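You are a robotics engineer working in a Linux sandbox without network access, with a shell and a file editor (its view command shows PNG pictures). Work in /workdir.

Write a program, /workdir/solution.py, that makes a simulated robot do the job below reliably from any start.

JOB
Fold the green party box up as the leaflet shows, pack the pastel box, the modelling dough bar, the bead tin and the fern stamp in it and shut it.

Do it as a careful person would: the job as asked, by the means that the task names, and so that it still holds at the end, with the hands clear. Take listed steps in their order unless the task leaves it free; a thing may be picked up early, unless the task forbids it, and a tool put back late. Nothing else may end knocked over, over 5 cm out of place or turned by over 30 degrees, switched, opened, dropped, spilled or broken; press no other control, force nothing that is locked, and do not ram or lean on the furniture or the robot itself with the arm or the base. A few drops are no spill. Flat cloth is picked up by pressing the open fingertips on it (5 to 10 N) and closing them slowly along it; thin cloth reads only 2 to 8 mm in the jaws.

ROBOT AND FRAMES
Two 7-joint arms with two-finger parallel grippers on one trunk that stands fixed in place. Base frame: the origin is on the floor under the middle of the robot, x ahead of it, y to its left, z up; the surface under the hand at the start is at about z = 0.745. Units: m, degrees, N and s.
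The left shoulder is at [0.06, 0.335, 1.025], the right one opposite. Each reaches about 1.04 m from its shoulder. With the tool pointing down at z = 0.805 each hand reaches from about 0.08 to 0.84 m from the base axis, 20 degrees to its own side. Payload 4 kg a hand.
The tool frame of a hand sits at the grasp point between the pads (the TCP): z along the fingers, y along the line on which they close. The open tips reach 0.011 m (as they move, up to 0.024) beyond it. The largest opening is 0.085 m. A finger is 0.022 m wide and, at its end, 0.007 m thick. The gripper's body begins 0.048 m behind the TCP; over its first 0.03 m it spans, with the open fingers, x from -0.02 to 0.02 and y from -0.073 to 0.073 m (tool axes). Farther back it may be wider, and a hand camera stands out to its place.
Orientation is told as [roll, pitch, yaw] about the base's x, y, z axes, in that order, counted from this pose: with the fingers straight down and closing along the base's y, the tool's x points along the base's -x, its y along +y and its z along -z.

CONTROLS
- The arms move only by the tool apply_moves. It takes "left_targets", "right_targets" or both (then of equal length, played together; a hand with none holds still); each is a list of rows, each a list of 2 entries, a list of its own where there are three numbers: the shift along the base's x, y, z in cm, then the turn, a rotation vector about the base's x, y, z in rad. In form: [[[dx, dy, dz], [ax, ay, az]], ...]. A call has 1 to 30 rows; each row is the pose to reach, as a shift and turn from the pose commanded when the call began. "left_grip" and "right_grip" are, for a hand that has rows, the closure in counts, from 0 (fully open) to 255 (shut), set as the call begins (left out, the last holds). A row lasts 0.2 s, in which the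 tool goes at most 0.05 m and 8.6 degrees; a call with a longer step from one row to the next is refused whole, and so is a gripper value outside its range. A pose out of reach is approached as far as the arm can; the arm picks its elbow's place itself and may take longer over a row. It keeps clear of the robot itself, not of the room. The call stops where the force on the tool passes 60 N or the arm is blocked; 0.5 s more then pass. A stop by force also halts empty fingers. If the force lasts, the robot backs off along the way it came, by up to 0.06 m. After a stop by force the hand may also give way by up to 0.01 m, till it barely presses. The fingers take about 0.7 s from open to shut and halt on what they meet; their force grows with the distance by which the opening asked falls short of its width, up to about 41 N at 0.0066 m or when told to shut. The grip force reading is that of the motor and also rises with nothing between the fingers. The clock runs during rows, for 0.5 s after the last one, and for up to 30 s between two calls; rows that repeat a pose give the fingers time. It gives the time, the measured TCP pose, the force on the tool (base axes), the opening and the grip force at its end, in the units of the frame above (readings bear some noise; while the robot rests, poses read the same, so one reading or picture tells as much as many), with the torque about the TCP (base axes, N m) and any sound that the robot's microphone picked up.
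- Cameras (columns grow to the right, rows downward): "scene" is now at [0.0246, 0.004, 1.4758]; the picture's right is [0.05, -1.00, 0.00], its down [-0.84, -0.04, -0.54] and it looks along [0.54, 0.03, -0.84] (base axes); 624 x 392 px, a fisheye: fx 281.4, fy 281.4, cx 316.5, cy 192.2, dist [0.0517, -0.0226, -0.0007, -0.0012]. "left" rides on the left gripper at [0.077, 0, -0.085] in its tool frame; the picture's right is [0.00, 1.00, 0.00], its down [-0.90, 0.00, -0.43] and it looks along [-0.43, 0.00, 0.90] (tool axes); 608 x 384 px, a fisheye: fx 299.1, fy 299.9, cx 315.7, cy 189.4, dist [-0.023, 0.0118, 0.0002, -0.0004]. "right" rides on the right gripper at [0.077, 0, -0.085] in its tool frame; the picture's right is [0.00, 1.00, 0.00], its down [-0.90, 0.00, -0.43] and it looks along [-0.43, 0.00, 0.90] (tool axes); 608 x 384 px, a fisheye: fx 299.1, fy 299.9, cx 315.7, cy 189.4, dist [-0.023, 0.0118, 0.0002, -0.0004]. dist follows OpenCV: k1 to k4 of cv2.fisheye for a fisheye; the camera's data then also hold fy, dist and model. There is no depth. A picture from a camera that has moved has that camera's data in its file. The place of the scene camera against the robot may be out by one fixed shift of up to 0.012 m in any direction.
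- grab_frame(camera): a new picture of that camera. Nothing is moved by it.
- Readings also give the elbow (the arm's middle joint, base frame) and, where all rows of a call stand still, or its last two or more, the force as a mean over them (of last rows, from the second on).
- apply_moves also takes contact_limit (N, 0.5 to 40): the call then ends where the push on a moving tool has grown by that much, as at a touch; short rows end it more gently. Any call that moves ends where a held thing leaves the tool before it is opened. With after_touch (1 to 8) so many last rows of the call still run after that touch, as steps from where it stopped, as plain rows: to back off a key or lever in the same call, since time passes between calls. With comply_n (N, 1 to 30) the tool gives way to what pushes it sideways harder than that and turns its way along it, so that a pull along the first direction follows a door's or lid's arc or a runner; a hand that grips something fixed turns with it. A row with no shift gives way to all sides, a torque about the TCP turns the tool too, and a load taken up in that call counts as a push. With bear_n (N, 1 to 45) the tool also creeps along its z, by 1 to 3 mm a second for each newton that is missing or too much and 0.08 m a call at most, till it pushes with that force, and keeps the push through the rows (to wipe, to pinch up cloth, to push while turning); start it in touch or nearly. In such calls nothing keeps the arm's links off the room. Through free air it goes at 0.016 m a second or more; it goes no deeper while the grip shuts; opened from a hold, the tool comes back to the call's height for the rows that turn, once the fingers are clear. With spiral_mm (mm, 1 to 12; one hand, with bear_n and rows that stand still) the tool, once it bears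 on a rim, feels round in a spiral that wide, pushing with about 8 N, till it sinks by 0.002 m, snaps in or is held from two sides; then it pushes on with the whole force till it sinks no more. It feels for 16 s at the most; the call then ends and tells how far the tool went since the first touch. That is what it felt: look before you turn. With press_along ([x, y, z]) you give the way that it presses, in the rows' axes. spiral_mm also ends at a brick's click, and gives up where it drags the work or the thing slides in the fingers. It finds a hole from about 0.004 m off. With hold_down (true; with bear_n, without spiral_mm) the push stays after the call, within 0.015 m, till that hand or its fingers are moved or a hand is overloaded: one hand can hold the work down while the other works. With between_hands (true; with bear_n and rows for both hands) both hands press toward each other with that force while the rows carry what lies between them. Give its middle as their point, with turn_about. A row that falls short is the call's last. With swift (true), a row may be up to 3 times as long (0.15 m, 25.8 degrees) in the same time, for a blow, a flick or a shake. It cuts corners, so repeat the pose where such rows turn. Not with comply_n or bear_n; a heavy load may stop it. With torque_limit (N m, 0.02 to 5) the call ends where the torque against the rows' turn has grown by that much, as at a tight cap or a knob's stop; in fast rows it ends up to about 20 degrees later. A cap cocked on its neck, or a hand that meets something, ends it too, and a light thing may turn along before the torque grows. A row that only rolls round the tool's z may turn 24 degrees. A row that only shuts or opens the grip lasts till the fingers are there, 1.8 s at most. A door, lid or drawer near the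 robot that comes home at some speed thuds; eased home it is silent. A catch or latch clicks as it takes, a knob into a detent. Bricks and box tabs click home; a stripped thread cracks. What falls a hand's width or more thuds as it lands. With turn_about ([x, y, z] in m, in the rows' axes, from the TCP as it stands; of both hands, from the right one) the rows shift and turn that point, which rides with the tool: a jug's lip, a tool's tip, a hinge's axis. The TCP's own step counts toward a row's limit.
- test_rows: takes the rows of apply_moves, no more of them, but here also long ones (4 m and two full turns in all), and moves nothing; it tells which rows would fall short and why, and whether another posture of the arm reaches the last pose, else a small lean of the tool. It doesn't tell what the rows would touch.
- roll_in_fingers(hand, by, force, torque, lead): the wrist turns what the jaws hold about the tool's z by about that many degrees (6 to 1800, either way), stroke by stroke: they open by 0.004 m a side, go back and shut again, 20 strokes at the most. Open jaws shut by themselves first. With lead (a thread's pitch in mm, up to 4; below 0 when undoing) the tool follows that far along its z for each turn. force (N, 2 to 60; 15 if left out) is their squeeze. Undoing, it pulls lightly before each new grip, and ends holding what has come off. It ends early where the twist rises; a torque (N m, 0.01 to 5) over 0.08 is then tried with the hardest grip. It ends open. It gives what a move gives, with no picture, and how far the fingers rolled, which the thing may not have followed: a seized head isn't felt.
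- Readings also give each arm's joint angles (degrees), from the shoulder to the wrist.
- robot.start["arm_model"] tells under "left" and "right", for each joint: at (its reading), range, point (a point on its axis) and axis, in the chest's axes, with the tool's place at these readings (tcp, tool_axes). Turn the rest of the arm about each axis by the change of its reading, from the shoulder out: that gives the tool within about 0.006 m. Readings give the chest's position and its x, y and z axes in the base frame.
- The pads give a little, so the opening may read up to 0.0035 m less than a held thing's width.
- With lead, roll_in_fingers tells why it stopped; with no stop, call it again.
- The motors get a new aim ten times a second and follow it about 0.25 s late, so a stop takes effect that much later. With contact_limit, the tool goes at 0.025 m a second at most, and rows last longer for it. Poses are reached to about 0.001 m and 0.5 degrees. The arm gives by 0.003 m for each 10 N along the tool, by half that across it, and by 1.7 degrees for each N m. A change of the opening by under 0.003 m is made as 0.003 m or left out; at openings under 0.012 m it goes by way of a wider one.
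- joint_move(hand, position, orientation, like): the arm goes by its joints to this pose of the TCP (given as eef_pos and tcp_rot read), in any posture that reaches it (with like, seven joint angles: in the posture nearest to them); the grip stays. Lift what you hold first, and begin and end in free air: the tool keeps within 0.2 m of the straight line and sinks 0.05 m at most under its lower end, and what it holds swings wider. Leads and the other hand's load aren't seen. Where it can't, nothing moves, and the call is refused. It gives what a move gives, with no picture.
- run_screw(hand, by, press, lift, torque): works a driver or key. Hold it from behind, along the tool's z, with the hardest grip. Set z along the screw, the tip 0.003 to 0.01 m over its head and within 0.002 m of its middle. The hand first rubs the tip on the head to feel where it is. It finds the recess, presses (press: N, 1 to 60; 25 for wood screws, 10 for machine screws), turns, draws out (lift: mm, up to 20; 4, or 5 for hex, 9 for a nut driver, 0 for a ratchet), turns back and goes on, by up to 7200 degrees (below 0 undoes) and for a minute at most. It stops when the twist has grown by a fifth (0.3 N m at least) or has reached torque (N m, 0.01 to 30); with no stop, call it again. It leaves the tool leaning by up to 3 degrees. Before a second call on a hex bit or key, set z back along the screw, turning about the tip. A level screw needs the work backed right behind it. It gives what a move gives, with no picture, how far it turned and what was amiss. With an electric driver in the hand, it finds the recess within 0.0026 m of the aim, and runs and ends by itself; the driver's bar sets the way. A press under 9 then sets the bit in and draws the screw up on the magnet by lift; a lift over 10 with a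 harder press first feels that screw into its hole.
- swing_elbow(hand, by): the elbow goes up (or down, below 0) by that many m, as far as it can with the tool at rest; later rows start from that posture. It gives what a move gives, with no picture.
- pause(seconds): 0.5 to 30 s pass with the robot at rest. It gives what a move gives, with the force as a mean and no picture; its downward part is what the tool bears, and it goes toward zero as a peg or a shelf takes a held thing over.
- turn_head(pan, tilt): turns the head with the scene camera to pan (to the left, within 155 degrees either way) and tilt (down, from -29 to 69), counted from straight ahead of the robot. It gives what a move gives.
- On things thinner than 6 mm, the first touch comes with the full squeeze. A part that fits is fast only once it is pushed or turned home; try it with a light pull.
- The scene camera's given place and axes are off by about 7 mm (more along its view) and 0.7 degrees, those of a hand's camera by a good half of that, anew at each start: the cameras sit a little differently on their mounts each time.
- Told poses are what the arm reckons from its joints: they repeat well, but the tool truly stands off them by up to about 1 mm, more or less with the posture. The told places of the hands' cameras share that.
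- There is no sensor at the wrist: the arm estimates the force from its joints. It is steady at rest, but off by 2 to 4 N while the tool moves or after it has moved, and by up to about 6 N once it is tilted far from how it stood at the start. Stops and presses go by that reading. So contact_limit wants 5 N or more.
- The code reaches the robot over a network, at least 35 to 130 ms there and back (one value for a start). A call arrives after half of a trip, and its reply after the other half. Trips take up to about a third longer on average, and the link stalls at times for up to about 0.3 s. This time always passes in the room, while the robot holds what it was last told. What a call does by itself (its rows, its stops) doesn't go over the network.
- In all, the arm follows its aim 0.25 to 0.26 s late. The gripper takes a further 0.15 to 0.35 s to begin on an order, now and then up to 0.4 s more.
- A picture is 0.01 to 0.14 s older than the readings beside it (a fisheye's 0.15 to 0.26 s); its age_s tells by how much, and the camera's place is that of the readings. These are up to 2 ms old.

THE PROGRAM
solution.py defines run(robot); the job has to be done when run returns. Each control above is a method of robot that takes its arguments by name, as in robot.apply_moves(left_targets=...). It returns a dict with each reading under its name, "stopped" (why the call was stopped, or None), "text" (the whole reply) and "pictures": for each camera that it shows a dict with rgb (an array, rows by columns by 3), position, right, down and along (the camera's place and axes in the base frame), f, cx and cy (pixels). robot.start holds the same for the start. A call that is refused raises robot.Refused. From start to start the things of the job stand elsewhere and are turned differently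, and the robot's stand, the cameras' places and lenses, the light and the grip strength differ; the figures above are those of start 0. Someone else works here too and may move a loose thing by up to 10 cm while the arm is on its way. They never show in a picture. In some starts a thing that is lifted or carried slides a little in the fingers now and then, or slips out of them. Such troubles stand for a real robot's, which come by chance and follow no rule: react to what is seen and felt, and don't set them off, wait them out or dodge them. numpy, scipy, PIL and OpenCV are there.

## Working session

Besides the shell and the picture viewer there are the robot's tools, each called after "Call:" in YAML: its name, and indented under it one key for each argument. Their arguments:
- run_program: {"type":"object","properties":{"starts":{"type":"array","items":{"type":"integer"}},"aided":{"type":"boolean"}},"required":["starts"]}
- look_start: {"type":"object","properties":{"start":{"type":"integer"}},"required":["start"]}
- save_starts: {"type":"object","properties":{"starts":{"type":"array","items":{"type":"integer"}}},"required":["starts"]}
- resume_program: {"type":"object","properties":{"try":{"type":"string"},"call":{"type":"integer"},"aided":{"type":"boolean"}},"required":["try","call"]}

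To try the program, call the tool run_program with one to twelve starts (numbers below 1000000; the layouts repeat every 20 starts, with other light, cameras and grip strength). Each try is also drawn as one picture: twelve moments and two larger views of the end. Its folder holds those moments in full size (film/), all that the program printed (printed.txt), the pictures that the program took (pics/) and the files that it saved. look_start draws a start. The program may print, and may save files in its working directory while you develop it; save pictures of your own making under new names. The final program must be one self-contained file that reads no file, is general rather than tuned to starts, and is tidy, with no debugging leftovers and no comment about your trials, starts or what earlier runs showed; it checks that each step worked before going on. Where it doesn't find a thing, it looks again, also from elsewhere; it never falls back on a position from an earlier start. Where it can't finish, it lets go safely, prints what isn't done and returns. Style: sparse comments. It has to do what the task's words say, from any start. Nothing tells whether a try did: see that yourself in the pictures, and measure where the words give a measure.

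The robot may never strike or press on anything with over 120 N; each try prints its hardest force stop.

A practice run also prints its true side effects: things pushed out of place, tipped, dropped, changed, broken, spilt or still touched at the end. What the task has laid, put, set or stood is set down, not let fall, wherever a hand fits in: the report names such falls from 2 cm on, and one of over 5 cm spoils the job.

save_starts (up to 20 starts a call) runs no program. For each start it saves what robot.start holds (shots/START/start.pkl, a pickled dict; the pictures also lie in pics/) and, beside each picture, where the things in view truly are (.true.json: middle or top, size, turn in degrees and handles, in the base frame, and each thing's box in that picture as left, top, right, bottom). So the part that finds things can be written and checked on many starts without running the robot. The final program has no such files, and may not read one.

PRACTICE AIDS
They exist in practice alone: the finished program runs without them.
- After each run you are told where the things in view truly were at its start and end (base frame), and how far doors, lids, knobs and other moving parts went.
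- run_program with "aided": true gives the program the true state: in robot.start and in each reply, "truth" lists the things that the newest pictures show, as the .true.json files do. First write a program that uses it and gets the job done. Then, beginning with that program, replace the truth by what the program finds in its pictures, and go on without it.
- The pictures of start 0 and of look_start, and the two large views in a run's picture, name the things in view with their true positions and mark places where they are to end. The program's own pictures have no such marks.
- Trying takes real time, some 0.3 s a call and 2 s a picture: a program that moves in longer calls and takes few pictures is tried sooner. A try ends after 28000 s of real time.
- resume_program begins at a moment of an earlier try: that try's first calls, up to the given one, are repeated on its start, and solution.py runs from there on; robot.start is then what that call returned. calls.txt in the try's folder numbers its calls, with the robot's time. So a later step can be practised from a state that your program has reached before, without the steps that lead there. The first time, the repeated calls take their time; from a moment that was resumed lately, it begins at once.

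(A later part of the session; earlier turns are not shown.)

```bash
cd /workdir; cat dev/p6_fold.py
```

```text
PRISING = (0, 2, 4, 7, 10, 14, 18, 22)
ELBOW = {'left': 75, 'right': 60}  # swivels that keep the wrists bent while they work on the tray


class Folding(Bench):
    """Turns the blank into the open tray."""

    def pad(self, camera, hinge, out, lean=6):
        """Poses (distance from the hinge, height) for the pad of the half-open hand that faces the hinge."""
        hinge, out, box = np.array(hinge, float), np.array(out, float), self.box
        turn = tool(camera, *(out * lean))
        part = (0, np.sign(turn[:2, 1] @ out) * 21, tip_length(42))
        return lambda r, z: box.pose((*(hinge + out * r), z), turn, part)

    def bite(self, hand, pad, length, push):
        """Pushes a pad on the cut edge of a flat panel. Returns poses by angle that lift it by friction."""
        arms, origin = self.arms, pad(0, 0)[0]
        out = pad(1, 0)[0] - origin
        arms.move(hand, pad(length + 7, 50), pad(length + 7, 10), width=42)
        arms.go(hand, pad(length + 7, -1), step=4)
        floor, free = (arms.pose(hand)[0] - origin)[2], arms.force(hand)
        arms.go(hand, pad(length + 7, floor - 1.2))
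        r = length - push / 1.8 - 1
        for _ in range(3):
            arms.go(hand, pad(r, floor - 1.2), step=2.5)
            depth, missing = length - r, push - (arms.force(hand) - free) @ out
            if missing < 1.5:
                break
            r -= min(missing / 1.6, 5)
        edge = (arms.pose(hand)[0] - origin) @ out
        depth += edge - length
        return lambda t: pad((edge - depth) * cos(t), floor - 0.5 + (edge - depth / 2) * sin(t))

    def crease_back(self):
        """Breaks the back wall's crease first, as the lid's would give way before it."""
        arms, turn = self.arms, tool(BACK, 0, 12)
        arms.jump('left', self.box.pose((-30, 90, 170), turn))
        arms.jump('right', self.box.pose((30, -125, 130), tool(180)))
        for push in (10, 14, 18):
            self.locate()
            self.press('left', (-30, 90, 0), turn, (0, 3, 35))
            self.locate('right')
            pad = self.pad(180, (30, 61.5), (0, -1))
            arc = self.bite('right', pad, 181, push)
            arms.go('right', *map(arc, (0, 1, 2, 3.5, 5, 7, 9, 12, 15, 18, 22, *range(26, 67, 5))), step=16)
            arms.wait(2)
            arms.go('right', *map(arc, range(60, 14, -5)), pad(195, 45), pad(200, 130), step=20)
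            arms.let_up('left', 60)
            self.press('left', (-15, 14, 0), tool(BACK, 0, 8), (0, 6, 42), high=70)
            self.state['back'] = np.mean(self.crease('back', range(0, 41, 2), 'left'))
            if self.state['back'] > 10:
                return
            self.state['back'] = 0
            arms.let_up('left', 110)
        raise Trouble('the back wall could not be creased')

    def crease_front(self):
        arms, hand = self.arms, 'right'
        for push in (19, 22, 25):
            self.locate(hand)
            pad = self.pad(180, (25, -61.5), (0, -1), lean=8)
            arc = self.bite(hand, pad, 58, push)
            arms.go(hand, *map(arc, (*PRISING, 27, 32, 38, 44, 50, 56)), step=12)
            arms.go(hand, *map(arc, (48, 40, 32)), pad(68, 25), pad(75, 70), step=12)
            self.state['front'] = np.mean(self.crease('front', range(0, 51, 2), hand))
            if self.state['front'] > 12:
                self.locate(hand)
                return
            self.state['front'] = 0
        raise Trouble('the front wall could not be lifted')

    def raise_front(self):
        arms, hand, box, turn = self.arms, 'right', self.box, tool(FRONT, 15, -20)
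        at = lambda v, z: box.pose((72, v, z), turn, FACE)
        arc = lambda t, r: at(-61.5 - r * cos(t) - HALF * sin(t), r * sin(t) + HALF)
        arms.move(hand, at(-135, 70), width=0)
        arms.move(hand, at(-127, 9), step=20)
        arms.move(hand, at(-114, 9), at(-108, 13), at(-101, 22), *(arc(t, 46) for t in (50, 60, 75, 90)),
                  *(arc(t, 47) for t in (100, 112, 123, 135)), step=6)
        # Folded card springs back, so each crease is bent well past square and held there.
        arms.go(hand, *(arc(t, 49) for t in (140, 145, 151, 156)), step=4)
        arms.wait(12)
        arms.move(hand, *(arc(t, 46) for t in (140, 120, 105, 90, 75)), at(-100, 50), at(-110, 130), step=10)
        self.state.update({'front': 91, 'left front ear': -20, 'right front ear': -20})

    def hold_side_panel(self, hand):
        k = SIDE[hand]
        turn = tool(90 - k * 60, k * 10)
        self.aside(hand, turn, ELBOW[hand] - 30)
        self.press(hand, (k * 190, 0, 0), turn, (0, 0, 38), high=130)

    def raise_back(self):
        arms, hand, box, length, start = self.arms, 'left', self.box, 230.3, self.state['back']
        at = lambda v, z, lean=0, part=FACE: within_reach(hand, box.pose((55, v, z), tool(BACK, 0, lean), part), 722)
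        arc = lambda t, r, lean: at(61.5 + r * cos(t) + HALF * sin(t), r * sin(t) + HALF, lean)
        leaning = lambda t: np.interp(t, [50, 88, 103, 123], [0, 12, 18, 35])
        edge = lambda t: at(61.5 + (length - np.interp(t - start, [5, 20], [3, 1])) * cos(t), length * sin(t),
                            leaning(t), (-11, 0, 24 - min(length * sin(t), 25)))
        behind, z = 67.5 + length * cos(start - 6), length * sin(start)
        arms.move(hand, at(120, max(170, z + 60)), at(behind, z + 45), at(behind, max(1, z - 35)), width=0)
        arms.move(hand, *map(edge, np.linspace(start - 3, 88, 18)),
                  *(arc(t, 202, leaning(t)) for t in range(88, 124, 5)), step=18)
        # Only a fingertip that stands steeply on the card slides over the creases without catching.
        arms.move(hand, arc(123, 100, 35), step=18)
        arms.move(hand, arc(123, 44, 35), arc(128, 47, 15), arc(135, 48, 5), step=8)
        arms.go(hand, *(arc(t, 50, 5) for t in (140, 145, 151, 156)), step=4)
        arms.wait(12)
        arms.move(hand, *(arc(t, 48, max(5, 120 - t)) for t in range(145, 84, -10)), at(125, 110, 20), step=12)
        arms.move(hand, box.pose((-60, 150, 130), tool(BACK, 0, 10)), box.pose((-205, 130, 150), tool(BACK)))
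        self.state.update({'back': 90, 'lid': 1, 'left back ear': -25, 'right back ear': -25})

    def fold_ear(self, hand, end, furthest):
        """Sweeps an ear inward with the shut fingers; `end` is 1 at the back and -1 at the front."""
        k, box = SIDE[hand], self.box

        def at(t, r=48, up=0):
            if end > 0:
                camera, lean_u, lean_v = (np.interp(t, [-40, 0, 55, 90, 120, 165], values) for values in (
                    [15, 15, 10, 10, 10, 10], [36, 36, 36, 30, 20, 12], [0, 0, -5, -11, -17, -26]))
            else:
                camera, lean_u = 10, np.interp(t, [-40, 60], [0, 8])
                lean_v = np.interp(t, [-40, 0, 60, 130, 165], [2, -3, -6, -6, -1])
            turn, normal = tool(FRONT - k * camera, k * lean_u, lean_v), np.array([k * sin(t), end * cos(t), 0])
            point = np.array([k * (95 + r * cos(t)), end * (61.5 - r * sin(t)), 14.5 - 1.5 * end + up])
            return box.pose(touching(point + normal * HALF, normal, turn), turn)

        way = [(0, 105, 90), (0, 105, 3), (-22, 95), (-38, 62), (-38,)] if end > 0 else [(-45, 50, 90), (-45, 50)]
        self.arms.move(hand, *(at(*stop) for stop in way), width=0, step=30)
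        self.arms.move(hand, *map(at, range(-30, 131, 10)), step=10)
        self.arms.go(hand, *map(at, np.linspace(140, furthest, 4)), step=6)
        self.arms.move(hand, *map(at, np.linspace(furthest, 75, 7)), at(68, 62, 5), at(68, 75, 80), step=15)
        self.state[f"{hand} {'back' if end > 0 else 'front'} ear"] = 85

    def fold_ears(self, hand):
        self.aside(hand, tool(FRONT - SIDE[hand] * 15, SIDE[hand] * 15), ELBOW[hand])
        self.locate(hand)
        self.fold_until(hand + ' back ear', 60, hand, lambda: self.fold_ear(hand, 1, 166))
        self.fold_until(hand + ' front ear', 60, hand, lambda: self.fold_ear(hand, -1, 162))

    def square_walls(self):
        """Folding the ears spreads the front and back walls a little; this pushes them upright again."""
        arms, hand, box = self.arms, 'right', self.box
        front = lambda v, z: box.pose((70, v, z), tool(FRONT, 5))
        back = lambda u, v: box.pose((u, v, 135), tool(FRONT - 20, 33))
        arms.move(hand, front(-102, 100), front(-102, 42), step=30)
        arms.move(hand, front(-72.5, 42), step=5)
        arms.move(hand, front(-95, 45), front(-95, 100), back(170, 0), back(170, 125), back(125, 125), step=30)
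        arms.move(hand, back(125, 70), step=10)
        arms.move(hand, back(125, 100), back(175, 100), back(190, 0), step=30)

    def hold_base(self, hand):
        k = SIDE[hand]
        turn = tool(FRONT, k * 10, -10)
        self.aside(hand, turn, 60)
        self.press(hand, (k * 38, 0, 0), turn, (0, 0, 30), width=0)

    def lift_side(self, hand):
        """Prises the flat side panel up and bends it along the base."""
        arms, k = self.arms, SIDE[hand]
        self.aside(hand, tool(FRONT, k * 6), ELBOW[hand])
        arms.move(hand, self.box.pose((k * 200, 0, 120), tool(FRONT, k * 6)), width=42)
        for push in (10, 13, 16):
            self.locate(hand)
            pad = self.pad(FRONT, (k * 161, 0), (k, 0))
            arc = self.bite(hand, pad, 60, push)
            arms.go(hand, *map(arc, (*PRISING, 27, 32, 38, 45, 52)), step=12)
            arms.go(hand, *map(arc, (46, 40, 34, 28)), pad(68, 27), pad(68, 6), step=15)
            if np.mean(scan(self.look(hand), self.state, hand + ' inner', range(0, 51, 2))) > 10:
                break
            arms.move(hand, pad(68, 120))
        else:
            raise Trouble(f'the {hand} side could not be lifted')
        radius = lambda t: np.interp(t, [3, 24], [117, 112])
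        arc = lambda t: pad(radius(t) * cos(t) + HALF * sin(t) - 62.7, radius(t) * sin(t))
        arms.go(hand, *map(arc, range(3, 86, 4)), step=12)
        arms.go(hand, *map(arc, range(78, 40, -6)), step=15)

    def roll_side(self, hand):
        """Raises a side wall and rolls its top and inner wall over the ears, ending with a finger on either side."""
        arms, k, box = self.arms, SIDE[hand], self.box

        def finger(u, z, lean, width, which):
            turn = tool(FRONT, k * lean)
            return box.pose((k * u, 0, z), turn, (0, np.sign(turn[0, 1]) * k * which * width / 2, tip_length(width)))

        inner = lambda u, z, lean=35: finger(u, z, lean, 25, -1)
        arms.move(hand, finger(190, 125, 6, 42, 1), inner(215, 120, 10), step=20)
        arms.move(hand, inner(222, 110, 20), inner(222, 60, 25), width=25, step=20)
        arms.go(hand, inner(200, 60, 30), inner(170, 78), inner(140, 88), inner(117, 85), inner(102, 82), step=8)
        for u, z in ((92, 79), (84, 73), (80, 65), (79, 58)):
            arms.go(hand, inner(u, z), step=8)
        for z, width, lean in ((40, 25, 30), (35, 30, 20), (27, 34, 10), (20, 38, 4), (11, 40, 2), (11, 30, 1),
                               (11, 24, 0), (11, 18, 0), (11, 13, 0)):
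            arms.go(hand, finger(100.3, z, lean, width, 1), width=width, step=4)

    def squeeze_side(self, hand):
        """Squeezes the inner wall upright, stroke by stroke as it drags on the base, and works its tabs down."""
        arms, (level, turn), upright = self.arms, self.arms.aim[hand], 0
        for _ in range(6):
            arms.grip(hand, 0)
            if arms.width(hand) < 12.5 and not arms.clicks:
                upright += 1
                arms.go(hand, (level - [0, 0, 11], turn), step=3)
                arms.go(hand, (np.append(level[:2], arms.pose(hand)[0][2] - 1), turn))
            arms.grip(hand, arms.width(hand) + 7)
            if arms.clicks or upright == 2:
                break
            arms.go(hand, (level, turn))
        arms.grip(hand, 30)

    def lock_side(self, hand):
        """Presses the rolled wall home till its tabs click into the slots."""
        arms, box = self.arms, self.box
        at = lambda z: box.pose((SIDE[hand] * 94, 0, z), tool(FRONT))
        for _ in range(3):
            self.squeeze_side(hand)
            arms.move(hand, arms.raised(hand, 75), step=15)
            arms.move(hand, at(85), width=0)
            arms.move(hand, at(67))
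            free = arms.force(hand)[2]
            for z in range(56, 46, -2):
                arms.go(hand, at(z), step=3)
                if arms.force(hand)[2] - free > 19:
                    break
            arms.let_up(hand, 20)
            if arms.clicks:
                self.state.update({f'{hand} {part}': 90 for part in ('wall', 'top', 'inner', 'front ear', 'back ear')})
                return
            arms.move(hand, at(85), width=40)
            if arms.feel(hand, at(11)) > 10:
                break
        raise Trouble(f'the tabs of the {hand} wall did not click home')

    def fold_tray(self):
        self.crease_back()
        self.crease_front()
        self.fold_until('front', 70, 'right', self.raise_front)
        self.hold_side_panel('right')
        self.arms.let_up('left', 130)
        self.locate('right')
        self.fold_until('back', 70, 'left', self.raise_back)
        if self.crease('lid', range(-20, 91, 5))[0] > 35:
            raise Trouble('the lid has folded over too early')
        self.fold_ears('left')
        self.hold_side_panel('left')
        self.arms.let_up('right', 110)
        self.fold_ears('right')
        self.square_walls()
        for hand in SIDE:
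            self.hold_base(OTHER[hand])
            if hand == 'left':
                self.arms.let_up(hand, 110)
            self.lift_side(hand)
            self.arms.clicks = 0
            self.roll_side(hand)
            self.lock_side(hand)
            self.arms.let_up(OTHER[hand], 90)
            self.aside(OTHER[hand], tool(FRONT), ELBOW[OTHER[hand]])
```

```bash
cd /workdir; cat dev/p7_pack.py dev/p8_close.py dev/p9_run.py; cat dev/shim.py; cat B S V R
```

```text
BOARD, FLOOR = 9, 3
TILT = 10  # keeps the outer knuckle above the side wall


def grasp_pose(item, frame, foot, tilt=0):
    """The hand on an item whose foot is at that height, tipped about the item's lower edge toward -u * tilt."""
    width = item.size[item.grip]
    edge = np.array([-np.sign(tilt) * width / 2, 0, 0])
    tipped = rot([0, -tilt, 0])
    point = edge + tipped @ ([0, 0, 3 + 11 * sin(item.lean)] - edge) + [0, 0, foot]
    return frame.pose(point, tipped @ tool(FRONT, 0, -item.lean), (0, 0, tip_length(width)))


class Packing(Folding):
    """Puts the favours in the tray."""

    def front_wall(self, hand, z, slide=0):
        return self.box.pose((SIDE[hand] * (20.6 + 0.4 * z), -62.3, z - slide), facing(hand, 22))

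    def pinch_front(self, hand):
        arms = self.arms
        arms.move(hand, self.front_wall(hand, 110), self.front_wall(hand, 70), width=24, step=30)
        arms.feel(hand, self.front_wall(hand, 36))
        arms.grip(hand, 0)
        if not 1.5 < arms.width(hand) < 8:
            raise Trouble('the front wall could not be gripped')

    def release_front(self, hand):
        self.arms.go(hand, self.front_wall(hand, 36), step=3)
        self.arms.grip(hand, 24)
        self.arms.move(hand, self.front_wall(hand, 130), step=25)

    def set_tray_ready(self):
        for hand in SIDE:
            self.arms.park(hand)
        for _ in range(2):
            goal = self.better_place(PACKING, self.locate()[0])
            if goal is None:
                return
            grasp = (-35, -62, 36), facing('left', 22)
            way = plan_slide(self.place(), goal, TRAY, grasp, self.edge, self.room)[1]
            self.arms.jump('left', self.box.pose((-130, -90, 200), facing('left', 22)))
            self.locate('left')
            self.pinch_front('left')
            self.carry_along(way)
            self.release_front('left')
            self.arms.park('left')

    def spot_item(self, item):
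        """Where an item lies, as seen from the head or else from high over the table."""
        near, span = (self.edge + 240, -110), (240, 360)
        score, place = find_item(self.look('scene')[0], self.state, item, near, span, BOARD)
        for y in (-250, -80):
            if score < 0.5:
                self.arms.jump('right', within_reach('right', WORLD.pose((near[0], y, 330), tool(90))))
                score, place = find_item(self.look('right')[0], self.state, item, near, span, BOARD)
        if score < 0.4:
            raise Trouble(f'the {item.name} was not found')
        return place

    def grasp_frame(self, item, place):
        """Of the two ways round to take an item, the one that suits the arm, and the elbow's swivel for it."""
        def cost(frame, swivel):
            angles, distance = posture('right', grasp_pose(item, frame, 50), swivel)
            camera = self.box.local(frame.world((0, -90, 0)))
            near_lid = np.hypot(max(camera[0] - 136, 0), camera[1] - 62)
            margins = 150 - abs(angles[6]), 135 - angles[3], 700 - distance, near_lid - 40
            return sum(min(margin, 0) ** 2 for margin in margins) + abs(wrap(frame.yaw - self.box.yaw)) / 4 + abs(swivel - 40)

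        frames = [Frame(*place[:2], place[2] + 90 * item.grip + half) for half in (0, 180)]
        return min(((frame, swivel) for frame in frames for swivel in (10, 25, 40, 60)), key=lambda way: cost(*way))

    def pick(self, item, place, crowded):
        """Returns whether the right hand has lifted the item, which was last seen at `place`.

        If it may be crowded by its neighbours, the fingertips first shove them aside.
        """
        arms, hand, width = self.arms, 'right', item.size[item.grip]
        for _ in range(4):
            frame, swivel = self.grasp_frame(item, place)
            hover = within_reach(hand, grasp_pose(item._replace(lean=0), frame, 120))
            arms.swing(hand, hover, swivel, width=min(width + 20, 83))
            arms.settle(hand, hover, swivel)
            score, seen = find_item(self.look(hand)[0], self.state, item, place[:2], (130, 130), BOARD)
            if score < 0.5:
                return False
            seen[2] = place[2] + wrap(seen[2] - place[2], 180)
            shift, place = seen - place, seen
            if np.linalg.norm(shift) < 20:
                break
        frame = Frame(*place[:2], frame.yaw + shift[2])
        arms.move(hand, grasp_pose(item, frame, 34), width=width + 7 if crowded else None)
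        if crowded and arms.feel(hand, grasp_pose(item, frame, BOARD + 6), step=3) < 6:
            point, turn = arms.pose(hand)[0] + [0, 0, 1], arms.aim[hand][1]
            arms.go(hand, *((point + frame.axes[:, 0] * by, turn) for by in (0, 15, -15, 3, 0)), step=5)
        arms.feel(hand, grasp_pose(item, frame, -14), step=3)
        retracted = tip_length(width) - tip_length(arms.width(hand))
        surface = arms.pose(hand)[0][2] - grasp_pose(item, frame, 0)[0][2] + 3 + retracted
        if surface < BOARD + 8:
            arms.go(hand, grasp_pose(item, frame, surface), step=5)
            arms.grip(hand, width - 8)
            self.carried = item
        arms.move(hand, within_reach(hand, arms.raised(hand, 55)), step=20)
        return self.holds(item)

    def holds(self, item):
        return abs(self.arms.width('right') - item.size[item.grip] + 1.5) < 4.5

    def to_gate(self, turn, height):
        """Takes the right hand round the raised lid to a point beside the tray."""
        arms, box = self.arms, self.box
        point, now = arms.aim['right']
        u, v, z = box.local(point + 24 * now[:, 2])
        if u < 250 and v > 30:
            arms.move('right', box.pose((250, v, z), box.axes.T @ now))
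        arms.swing('right', box.pose((250, -20, height), turn))

    def put_in(self, item):
        arms, hand, (u, v) = self.arms, 'right', item.spot
        at = lambda u, v: Frame(*self.box.world((u, v, 0))[:2], self.box.yaw)
        over = at(0.7 * u, v - 78 * sin(item.lean))
        arms.move(hand, grasp_pose(item, over, 78))
        view = self.locate(hand)[1]
        if not self.holds(item):
            return
        score, seen = find_item(view, self.state, item, over.origin[:2], (15, 15), 78)
        if score > 0.5:
            slid = over.local((*seen[:2], 0))[1]
            v -= np.clip(slid - np.clip(slid, -4, 2), -10, 10)
        point, turn = grasp_pose(item, at(u, v), FLOOR - 1, np.sign(u) * TILT)
        arms.move(hand, (point - 72 * turn[:, 2], turn))
        if arms.feel(hand, (point, turn)) > 24 and self.holds(item):
            raise Trouble(f'there is no room for the {item.name}')
        arms.grip(hand, item.size[item.grip] + 8)
        self.carried = None
        arms.move(hand, arms.drawn_back(hand, 20), step=6)
        arms.move(hand, arms.drawn_back(hand, 70))

    def lies_inside(self, item):
        box = self.box
        self.arms.move('right', box.pose((0, -15, 150), tool(FRONT)), width=85)
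        score, place = find_item(self.look('right')[0], self.state, item, box.origin[:2], (90, 90), FLOOR)
        self.to_gate(tool(FRONT - 30), 140)
        u, v, _ = box.local((*place[:2], 0))
        return score > 0.4 and abs(u) < 80 and abs(v) < 52

    def pack_item(self, item, place):
        """Returns whether the item lies in the tray after a few goes."""
        for attempt in range(3):
            if attempt or place is None:
                self.arms.park('right')
                place = self.spot_item(item)
                self.arms.jump('right', self.box.pose((250, -20, 200), tool(FRONT - 30)))
            if self.pick(item, place, crowded=attempt > 0):
                self.to_gate(tool(FRONT, 0, -item.lean), 84)
                if self.holds(item):
                    self.put_in(item)
                    if self.lies_inside(item):
                        return True
        return False

    def pack(self):
        self.set_tray_ready()
        places = [self.spot_item(item) for item in ITEMS]
        self.arms.jump('right', self.box.pose((250, -20, 200), tool(FRONT - 30)))
        waiting = [item for item, place in zip(ITEMS, places) if not self.pack_item(item, place)]
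        waiting = [item.name for item in waiting if not self.pack_item(item, None)]
        if waiting:
            raise Trouble('could not pack the ' + ' and the '.join(waiting))


def on_lid(lid, flap, along_flap, along_lid=120, out=0):
    """(v, z) of a point on the lid or its flap; `lid` is the lid's angle above shut."""
    slope = lid - flap
    return np.array([62.5 - along_lid * cos(lid) - along_flap * cos(slope) + out * sin(slope),
                     60.5 + along_lid * sin(lid) + along_flap * sin(slope) + out * cos(slope)])


class Closing(Packing):
    """Folds the lid's wings and flap and tucks the lid in."""

    def fold_wing(self, hand):
        """Sweeps the wing round with the front finger and pinches it flat on the lid."""
        arms, box, k, turn, width = self.arms, self.box, SIDE[hand], facing(hand, 55), 60
        front = -np.sign(turn[1, 1])
        corners = np.array([(i * x, front * y, z) for x, y, z in ((11, 0, 0), (11, 6.5, 0), (8, 13, -7))
                            for i in (-1, 1)])

        def at(t, shift=(0, 0, 0)):
            r, z = np.interp(t, [60, 120], [37, 36]), np.interp(t, [50, 110], [106.5, 119.5])
            normal = np.array([k * sin(t), cos(t), 0])
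            point = touching(np.array([k * (87.3 + r * cos(t)), 63 - r * sin(t), z]) + normal * HALF,
                             normal, turn, corners)
            return box.pose(point + shift, turn, (0, front * width / 2, tip_length(width)))

        arms.move(hand, at(-12, (k * 60, -60, 40)), at(-12, (k * 55, 0, 30)), at(-12), width=width, step=30)
        arms.move(hand, *map(at, range(0, 121, 10)), box.pose((k * 53, 61.5, 120), turn), step=9)
        arms.grip(hand, 30)
        arms.grip(hand, 0)
        if not 4 < arms.width(hand) < 16:
            raise Trouble(f'the {hand} wing could not be folded')
        self.state[hand + ' wing'] = 100

    def release_wing(self, hand):
        k, turn = SIDE[hand], facing(hand, 55)
        self.arms.grip(hand, 64)
        self.arms.move(hand, self.box.pose((k * 110, 61.5, 120), turn), self.box.pose((k * 160, 50, 150), turn), step=12)

    def fold_flap(self):
        arms, hand, box = self.arms, 'right', self.box

        def at(t, shift=(0, 0, 0)):
            turn, normal = facing(hand, 35, np.interp(t, [0, 50], [8, 0])), np.array([0, cos(t), sin(t)])
            return box.pose(touching((-10, *on_lid(90.5, t, 42, out=HALF)), normal, turn) + shift, turn)

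        arms.move(hand, box.pose((60, -20, 270), facing(hand, 35, 8)), at(-12, (30, 0, 45)), at(-12), width=0, step=30)
        arms.move(hand, *map(at, range(0, 111, 10)), step=10)
        arms.move(hand, *map(at, np.linspace(110, 45, 6)), at(45, (0, 0, 30)), step=15)
        self.state['flap'] = 50

    def tuck_lid(self):
        """Lowers the lid with the back finger while the front one keeps the flap bent and guides it in."""
        arms, hand, box = self.arms, 'right', self.box

        def cradle(lid, flap, up=0):
            point = on_lid(lid, flap, 34, out=HALF)
            depth = 2.5 - (point - on_lid(lid, 0, 0)) @ [sin(lid), cos(lid)]
            lean = max(0, np.degrees(np.arcsin(depth / 45)) - lid)
            turn = rot([lean, 0, 0]) @ facing(hand, np.interp(lid, [25, 70], [10, 25]))
            return box.pose((10, point[0], point[1] + up), turn, (-11, -np.sign(turn[1, 1]) * 22.5, tip_length(45)))

        def on_top(lid, r, lean):
            turn = rot([lean, 0, 0]) @ facing(hand, 10)
            return box.pose((10, *on_lid(lid, 0, 0, r, HALF)), turn, (-11, np.sign(turn[1, 1]) * 31, tip_length(62)))

        start, flap = 90 - self.state['lid'], self.state['flap']
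        way = ((90, 56), (80, 62), (70, 66), (60, 68), (50, 65), (42, 75), (36, 90), (32, 102), (29, 112), (24, 113),
               (20, 112))
        arms.move(hand, cradle(start, flap, 40), cradle(start, flap, 5), width=45, step=20)
        arms.move(hand, *(cradle(*angles) for angles in way if angles[0] <= max(start, 36) + 4), step=7)
        arms.go(hand, on_top(19, 80, 30), on_top(19, 80, 30), width=62)
        arms.go(hand, *(on_top(lid, 84, 15) for lid in (14, 8, 3, 0, -2, -4)), step=3)
        arms.move(hand, on_top(15, 84, 15), step=5)
        arms.move(hand, arms.raised(hand, 130))
        arms.move(hand, box.pose((230, 0, 170), facing(hand, 45)), box.pose((215, 0, 60), facing(hand, 65)), width=85)
        self.state.update({'lid': 90, 'flap': 90, 'left wing': 90, 'right wing': 90})

    def close(self):
        arms = self.arms
        self.aside('right', facing('right', 50), 10, 170)
        arms.jump('left', self.box.pose((-130, -90, 200), facing('left', 22)), 55)
        for hand in ('right', 'left'):
            holder = OTHER[hand]
            self.locate(holder)
            self.pinch_front(holder)
            arms.go(holder, self.front_wall(holder, 36, 8), step=3)
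            self.fold_wing(hand)
            if hand == 'right':
                arms.wait(2)
                self.release_wing(hand)
            self.release_front(holder)
            if hand == 'right':
                self.aside(holder, facing(holder, 50), 35, 170)
                arms.move(hand, self.box.pose((150, -90, 180), facing(hand, 22)))
                arms.settle(hand, arms.aim[hand], 52)
        self.fold_until('flap', 30, 'right', self.fold_flap)
        self.release_wing('left')
        self.aside('left', tool(180, -20), 20)
        self.locate()
        self.press('left', (-99, -8, 59), tool(180, -28), (-6, 0, 27), width=70, high=115)
        self.locate('right')
        self.state.update({'lid': 0, 'flap': 50})
        self.fold_until('lid', 82, 'right', self.tuck_lid)
        arms.let_up('left', 100)


class Job(Closing):
    def let_go(self):
        """Sets down whatever is still held, and takes both hands clear."""
        arms = self.arms
        arms.aim = {hand: arms.pose(hand) for hand in SIDE}
        if self.carried and self.holds(self.carried):
            arms.feel('right', arms.raised('right', -arms.aim['right'][0][2]))
        for hand in SIDE:
            arms.grip(hand, min(arms.width(hand) + 12, 85))
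            arms.go(hand, arms.raised(hand, 60), step=10)
        for hand in SIDE:
            arms.park(hand)

    def work(self):
        steps = (('find the box', (self.find_blank, self.calibrate_left, self.lay_blank_ready, self.calibrate_right)),
                 ('fold the tray', (self.fold_tray,)), ('pack the favours', (self.pack,)), ('shut the lid', (self.close,)))
        for i, (_, parts) in enumerate(steps):
            try:
                for part in parts:
                    part()
            except (Trouble, self.robot.Refused) as trouble:
                print(f'Stopped: {trouble}. Not done: ' + ', '.join(name for name, _ in steps[i:]) + '.')
                return
        print('The box is folded, packed and shut.')


def run(robot):
    job = Job(robot)
    job.work()
    try:
        job.let_go()
    except (Trouble, robot.Refused) as trouble:
        print(f'The hands are not quite clear: {trouble}.')


import inspect, builtins, pickle, traceback
np.set_printoptions(precision=1, suppress=True, linewidth=220)
_LOG=open('log.txt','w')
def log(*a): _LOG.write(' '.join(str(x) for x in a)+'\n'); _LOG.flush()
_SHORT={'front wall':'F','back wall':'B','lid':'L','tuck flap':'T'}
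for s_,c_ in(('left','l'),('right','r')):
    for n_,k_ in(('front ear','fe'),('back ear','be'),('outer wall','o'),('wall top','t'),('inner wall','i'),('lid wing','w')): _SHORT[s_+' '+n_]=c_+k_
class _Rob:
    def __init__(s,r): s._r=r; s.start=r.start; s.Refused=r.Refused; s.n=0; s.T=r.start.get('truth',[]); s.A={}; s.shown={}; s.tp=None
    def __getattr__(s,k):
        f=getattr(s._r,k)
        def g(**kw):
            r=f(**kw); s.n+=1
            if 'left the tool' in (r.get('stopped') or ''): log(s.n,'  STOP',r['stopped'][:150],'w',r['left_width'],r['right_width'],r['right_eef_pos'])
            if r.get('truth'): s.T=r['truth']; s.digest()
            return r
        return g
    def digest(s):
        s.A.update({_SHORT[t['name'][16:]]:t['now'] for t in s.T if 'now' in t and t['name'][16:] in _SHORT})
        b=[t for t in s.T if t['name']=='green party box']
        if b:
            t=b[0]; yaw=t['yaw']; ax=[np.degrees(np.arctan2(p['axis'][1],p['axis'][0])) for p in s.T if p['name'].endswith(('front wall','back wall','outer wall'))]
            yaw+=np.mean([(a-yaw+45)%90-45 for a in ax]+[0]); s.tp=(t['centre'][0]*1000,t['centre'][1]*1000,yaw,t['tilt'])
    def changes(s):
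        d={k:round(v) for k,v in s.A.items() if abs(v-s.shown.get(k,0))>2}; s.shown.update({k:s.A[k] for k in d})
        return ' '.join(f'{k}={v}' for k,v in sorted(d.items()))
_R=None; _J=None
def _where():
    return '>'.join(f.function for f in inspect.stack()[2:][::-1] if f.function not in('run','_run','work','<module>','main','move','go','_go','attempt','<lambda>','swing','let_up','raised','fold_tray','fold_until','DEV','STEP','pack','close','feel','calibrate_left','calibrate_right') and f.filename==_where.__code__.co_filename)
def _off():
    if _R.tp is None or _J is None or not hasattr(_J,'box'): return ''
    d=_J.box.local([*_R.tp[:2],0]); return f'd({d[0]:.0f},{d[1]:.0f},{wrap(_R.tp[2]-_J.box.yaw):.1f})'+(f' TILT{_R.tp[3]}' if _R.tp[3] else '')
def _swivel(a,h):
    p,R=a.pose(h); k=-SIDE[h]; sh=np.array([60,335*k,280]); d=p-309.5*R[:,2]-sh; n=np.linalg.norm(d); d/=n
    out=np.cross([0,0,k],d); out/=np.linalg.norm(out); up=np.cross(d,out)*k; e=np.array(a.reply[h+'_elbow'])*1000-[0,0,TABLE]-sh
    return np.degrees(np.arctan2(e@out,e@up)),n
_go0=Arms.go; _POSES=[]
def _go(s,h,*way,**kw):
    ok=_go0(s,h,*way,**kw); p,R=s.pose(h); F=_J.box if _J is not None and hasattr(_J,'box') else WORLD; w=s.width(h)
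    ex=['touch' if 'changed by as much' in l else l[:150] for l in s.reply['text'].split('\n') if l and not l.startswith(('left','right','chest','head','clock'))]
    q=s.reply[h+'_joint angles']; sw,n=_swivel(s,h); t=F.local(p+R[:,2]*tip_length(w)); f=s.force(h)@F.axes
    warn=abs(q[6])>165 or q[3]>140 or n>722 or abs(q[5])>110 or abs(q[5])<15 or (not ok and 'touch' not in ex)
    _POSES.append((_where(),h,[(F.local(a),F.axes.T@b) for a,b in way],kw.get('width')))
    log(_R.n,_where(),h[0].upper(),'(%.0f %.0f %.0f) F(%.0f %.0f %.0f) w%.0f'%(*t,*f,w)+(' h%.0f'%s.force(OTHER[h])[2] if s.force(OTHER[h])[2]>8 and 'lock' in _where() else ''),_off(),_R.changes() if 'lock_side' not in _where() else _foot(h[0]),('sw%.0f n%.0f q%s'%(sw,n,[round(x) for x in q])) if warn or sw<0 else '','' if ok or 'touch' in ex else '!!FAIL',*ex)
    return ok
Arms.go=_go
_run=run
def print(*a): log('PRINT',*a); builtins.print(*a)
def run(robot):
    global _R
    _R=_Rob(robot); _R.digest()
    try: (DEV if 'DEV' in globals() else _run)(_R)
    except Exception: log(traceback.format_exc()[-250:]); builtins.print("FAILED",traceback.format_exc()[-100:])
    finally: pickle.dump(_POSES,open('poses.pkl','wb'))
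_init0=Bench.__init__
def _init(s,r):
    global _J
    _init0(s,r); _J=s
Bench.__init__=_init
_fit0=fit; _last=[None]
def fit(views,state,free,*a):
    r=_fit0(views,state,free,*a); _last[0]=r
    if any(isinstance(k,tuple) for k in free): log('  cal',[v.camera for v in views],'%.2f'%r[1],np.array([r[0][k] for k in free]),_R.tp)
    return r
_loc0=Bench.locate
def _locate(s,*h):
    try: return _loc0(s,*h)
    finally:
        r=_last[0]; _STATES[_R.n]=dict(s.state); pickle.dump(_STATES,open('states.pkl','wb'))
        log(_R.n,'LOCATE',*h,'%.2f'%r[1],s.place(),_off(),'sd',np.array([r[2][k] for k in POSE]),' '.join(f"{''.join(w[0] for w in k.split()) if ' ' in k else k}={s.state[k]:.0f}" for k in PANELS if s.state[k] and abs(s.state[k]-90)>4),'|',_R.changes())
_STATES={}
Bench.locate=_locate
_scan0=scan
def scan(v,st,name,ang):
    r=_scan0(v,st,name,ang); log(_R.n,' scan',name,r,[x.camera for x in v],_R.changes()); return r
_bp0=Bench.better_place
def _bp(s,stage,scene):
    g=_bp0(s,stage,scene); p=s.place() if g is None else g
    log('  plan',s.place(),'->',g,'edge',s.edge,'margins',np.array([room_at(s.room,spread_out(stage.free,p)).min(),spread_out(stage.supported,p)[...,0].min()-s.edge,reach_margin(stage.wrists,p)])); return g
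Bench.better_place=_bp
_fi0=find_item
def find_item(view,state,item,near,span,foot):
    sc,p=_fi0(view,state,item,near,span,foot); t=[t for t in _R.T if t['name']==item.name]; x=''
    if t:
        t=t[0]; c=np.array(t['centre'])*1000-[0,0,TABLE]; x='true box'+str(_J.box.local(c))+' tilt%s err(%.0f %.0f %.0f)'%(t['tilt'],*((p[:2]-c[:2])@_J.box.axes[:2,:2]),wrap(p[2]-t['yaw'],180))
    log(_R.n,' ITEM',item.name.split()[-2],view.camera,'%.2f'%sc,p,x); return sc,p

def _fk(h,q):
    k=-SIDE[h]; A=Rot.from_euler('ZYZ',[-k*q[0],q[1],k*q[2]],degrees=True).as_matrix(); B=A@rot([0,q[3],0]); W=B@Rot.from_euler('ZYZ',[k*q[4],q[5],k*q[6]],degrees=True).as_matrix()
    return np.array([60,335*k,280])+420.8*A[:,2]+314.4*B[:,2]+333*W[:,2]
_jump0=Arms.jump
def _jump(s,h,pose,swivel=40):
    q0=np.array(s.reply[h+'_joint angles']); _jump0(s,h,pose,swivel); q1=np.array(s.reply[h+'_joint angles']); w=_where()
    if 'settle' in w:
        P=np.array([_fk(h,q0+(q1-q0)*t) for t in np.linspace(0,1,21)]); L=_J.box.local(P)
        log(_R.n,'SETTLE',w.split('>')[-4:-2],h[0].upper(),'tip u %.0f..%.0f v %.0f..%.0f z %.0f..%.0f'%tuple(x for i in range(3) for x in (L[:,i].min(),L[:,i].max())),'dq',np.round(q1-q0).astype(int))
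Arms.jump=_jump
def _foot(c):
    A=_R.A
    try: o,t,i=A[c+'o'],A[c+'t'],A[c+'i']
    except KeyError: return ''
    p=np.array([98.3,1.5])+sum(l*np.array([cos(a),sin(a)]) for l,a in ((59.2,o),(7.2,o+t),(59.3,o+t+i)))
    return 'o%.1f t%.1f i%.1f foot(%.1f %.1f)'%(o,t,i,*p)
#!/bin/bash
# ./B [extra.py] builds a logging version; ./B final builds the clean one
cd /workdir
if [ "$1" = final ]; then cat dev/p[0-9]_*.py > solution.py; else cat dev/p[0-9]_*.py dev/shim.py $1 > solution.py; fi
python3 -c "import ast;ast.parse(open('solution.py').read())" && wc -l solution.py
#!/bin/bash
# ./S run : anomalies only
python3 - "$@" <<'P'
import sys,re,glob
for d in sorted(glob.glob(f'/workdir/runs/*{sys.argv[1]}*')):
    print('==',d[14:]); A={}; sc=[]; it=[]; loc=[]
    for l in open(d+'/log.txt'):
        l=re.sub(r'np.float64|\s+(?= )','',re.sub(r'(\.\d)\d{3,}',r'\1',l.rstrip()))
        if 'LOCATE' in l: A.update(re.findall(r'(\w+)=(-?\d+)',l.split('|')[1]))
        else: A.update(re.findall(r' (\w+)=(-?\d+)',l))
        m=re.search(r'scan (.*) \((.*)\.0, (.*)\.0\)',l)
        if m:
            k={'front':'F','back':'B','lid':'L','flap':'T'}.get(m[1]) or ''.join(w[0] for w in m[1].split()); sc.append(f'{k}:{m[2]}..{m[3]}({A.get(k)})'); continue
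        if 'LOCATE' in l:
            m=re.search(r' (\d\.\d\d) .* d\((-?\d+),(-?\d+),(-?[\d.]+)\)',l)
            if m and (float(m[1])<.8 or max(abs(int(m[2])),abs(int(m[3])))>2 or abs(float(m[4]))>1.2): loc.append(f'{l.split()[0]}:{m[1]}({m[2]},{m[3]},{m[4]})')
            continue
        m=re.search(r'ITEM (\w+) (\w+) (\S+) .*true box\[(.*)\] tilt(\d+) err\((.*)\)',l)
        if m:
            e=[abs(int(x)) for x in m[6].split()]; z=float(m[4].split()[2])
            if float(m[3])<.6 or int(m[5])>3 or (m[2]=='right' and max(e[:2])>3) or max(e[:2])>14: print(l[:150])
            continue
        if 'ITEM' in l: print(l[:150]); continue
        m=re.search(r'F\((-?\d+) (-?\d+) (-?\d+)\)',l); big=m and sum(int(x)**2 for x in m.groups())>44**2
        if re.search(r'plan|FAIL|PRINT|Error|STOP.*right hand.*[1-9]\]$|stopped',l) and not re.search('STOP.*left hand|FAIL.*XX',l) or big: print(l[:170])
    print('scans',*sc); print('locates',*loc); print('end',' '.join(f'{k}={v}' for k,v in sorted(A.items()) if abs(int(v)-90)>4 or k in 'LT'))
P
#!/bin/bash
# ./V run [from] [to]: condensed log
python3 - "$@" <<'P'
import sys,re,glob
d=sorted(glob.glob(f'/workdir/runs/*{sys.argv[1]}*'))[-1]; a=int(sys.argv[2]) if len(sys.argv)>2 else 0; b=int(sys.argv[3]) if len(sys.argv)>3 else 9999
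L=[l.rstrip() for l in open(d+'/log.txt')]; n=0; prev=None; pd=None
for i,l in enumerate(L):
    m=re.match(r'(\d+) (\S*)',l)
    if m: n=int(m[1])
    if not a<=n<=b: continue
    plain=m and re.search(r'd\([^)]*\)\s*$',l)
    nxt=re.match(r'(\d+) (\S*)',L[i+1]) if i+1<len(L) else None
    if plain and (re.search('park|jump|viewpoint|aside|settle',m[2]) or (nxt and nxt[2]==m[2] and re.search('press|bite',m[2]))): continue
    if m and m[2]!='LOCATE':
        if m[2]==prev: l=l.replace(m[2],'.',1)
        prev=m[2]; k=re.search(r'd\([^)]*\)',l)
        if k and k[0]==pd: l=l.replace(k[0],'')
        if k: pd=k[0]
    print(re.sub(r'np.float64|\s+(?= )','',re.sub(r'(\.\d)\d{3,}',r'\1',l))[:200])
P
#!/bin/bash
# ./R run call extra.py : build for resume_program; extra.py defines STEP(j)
cd /workdir
python3 - "$@" <<'P' > dev/_resume.py
import sys,pickle,glob
d=sorted(glob.glob(f'/workdir/runs/*{sys.argv[1]}*'))[-1]; n=int(sys.argv[2]); S=pickle.load(open(d+'/states.pkl','rb'))
k=max(c for c in S if c<=n); print('_N0=%d'%n); print('_STATE=',{a:(round(float(b),3) if not isinstance(b,(dict,list,tuple)) else b) for a,b in S[k].items()})
print(open(sys.argv[3]).read())
print('''def DEV(robot):
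    _R.n=_N0; j=Job(robot); j.state.update(_STATE); _STATES[_N0]=dict(j.state); pickle.dump(_STATES,open('states.pkl','wb')); STEP(j)''')
P
./B dev/_resume.py
```

```bash
cd /workdir; ./B
```

```text
1415 solution.py
```

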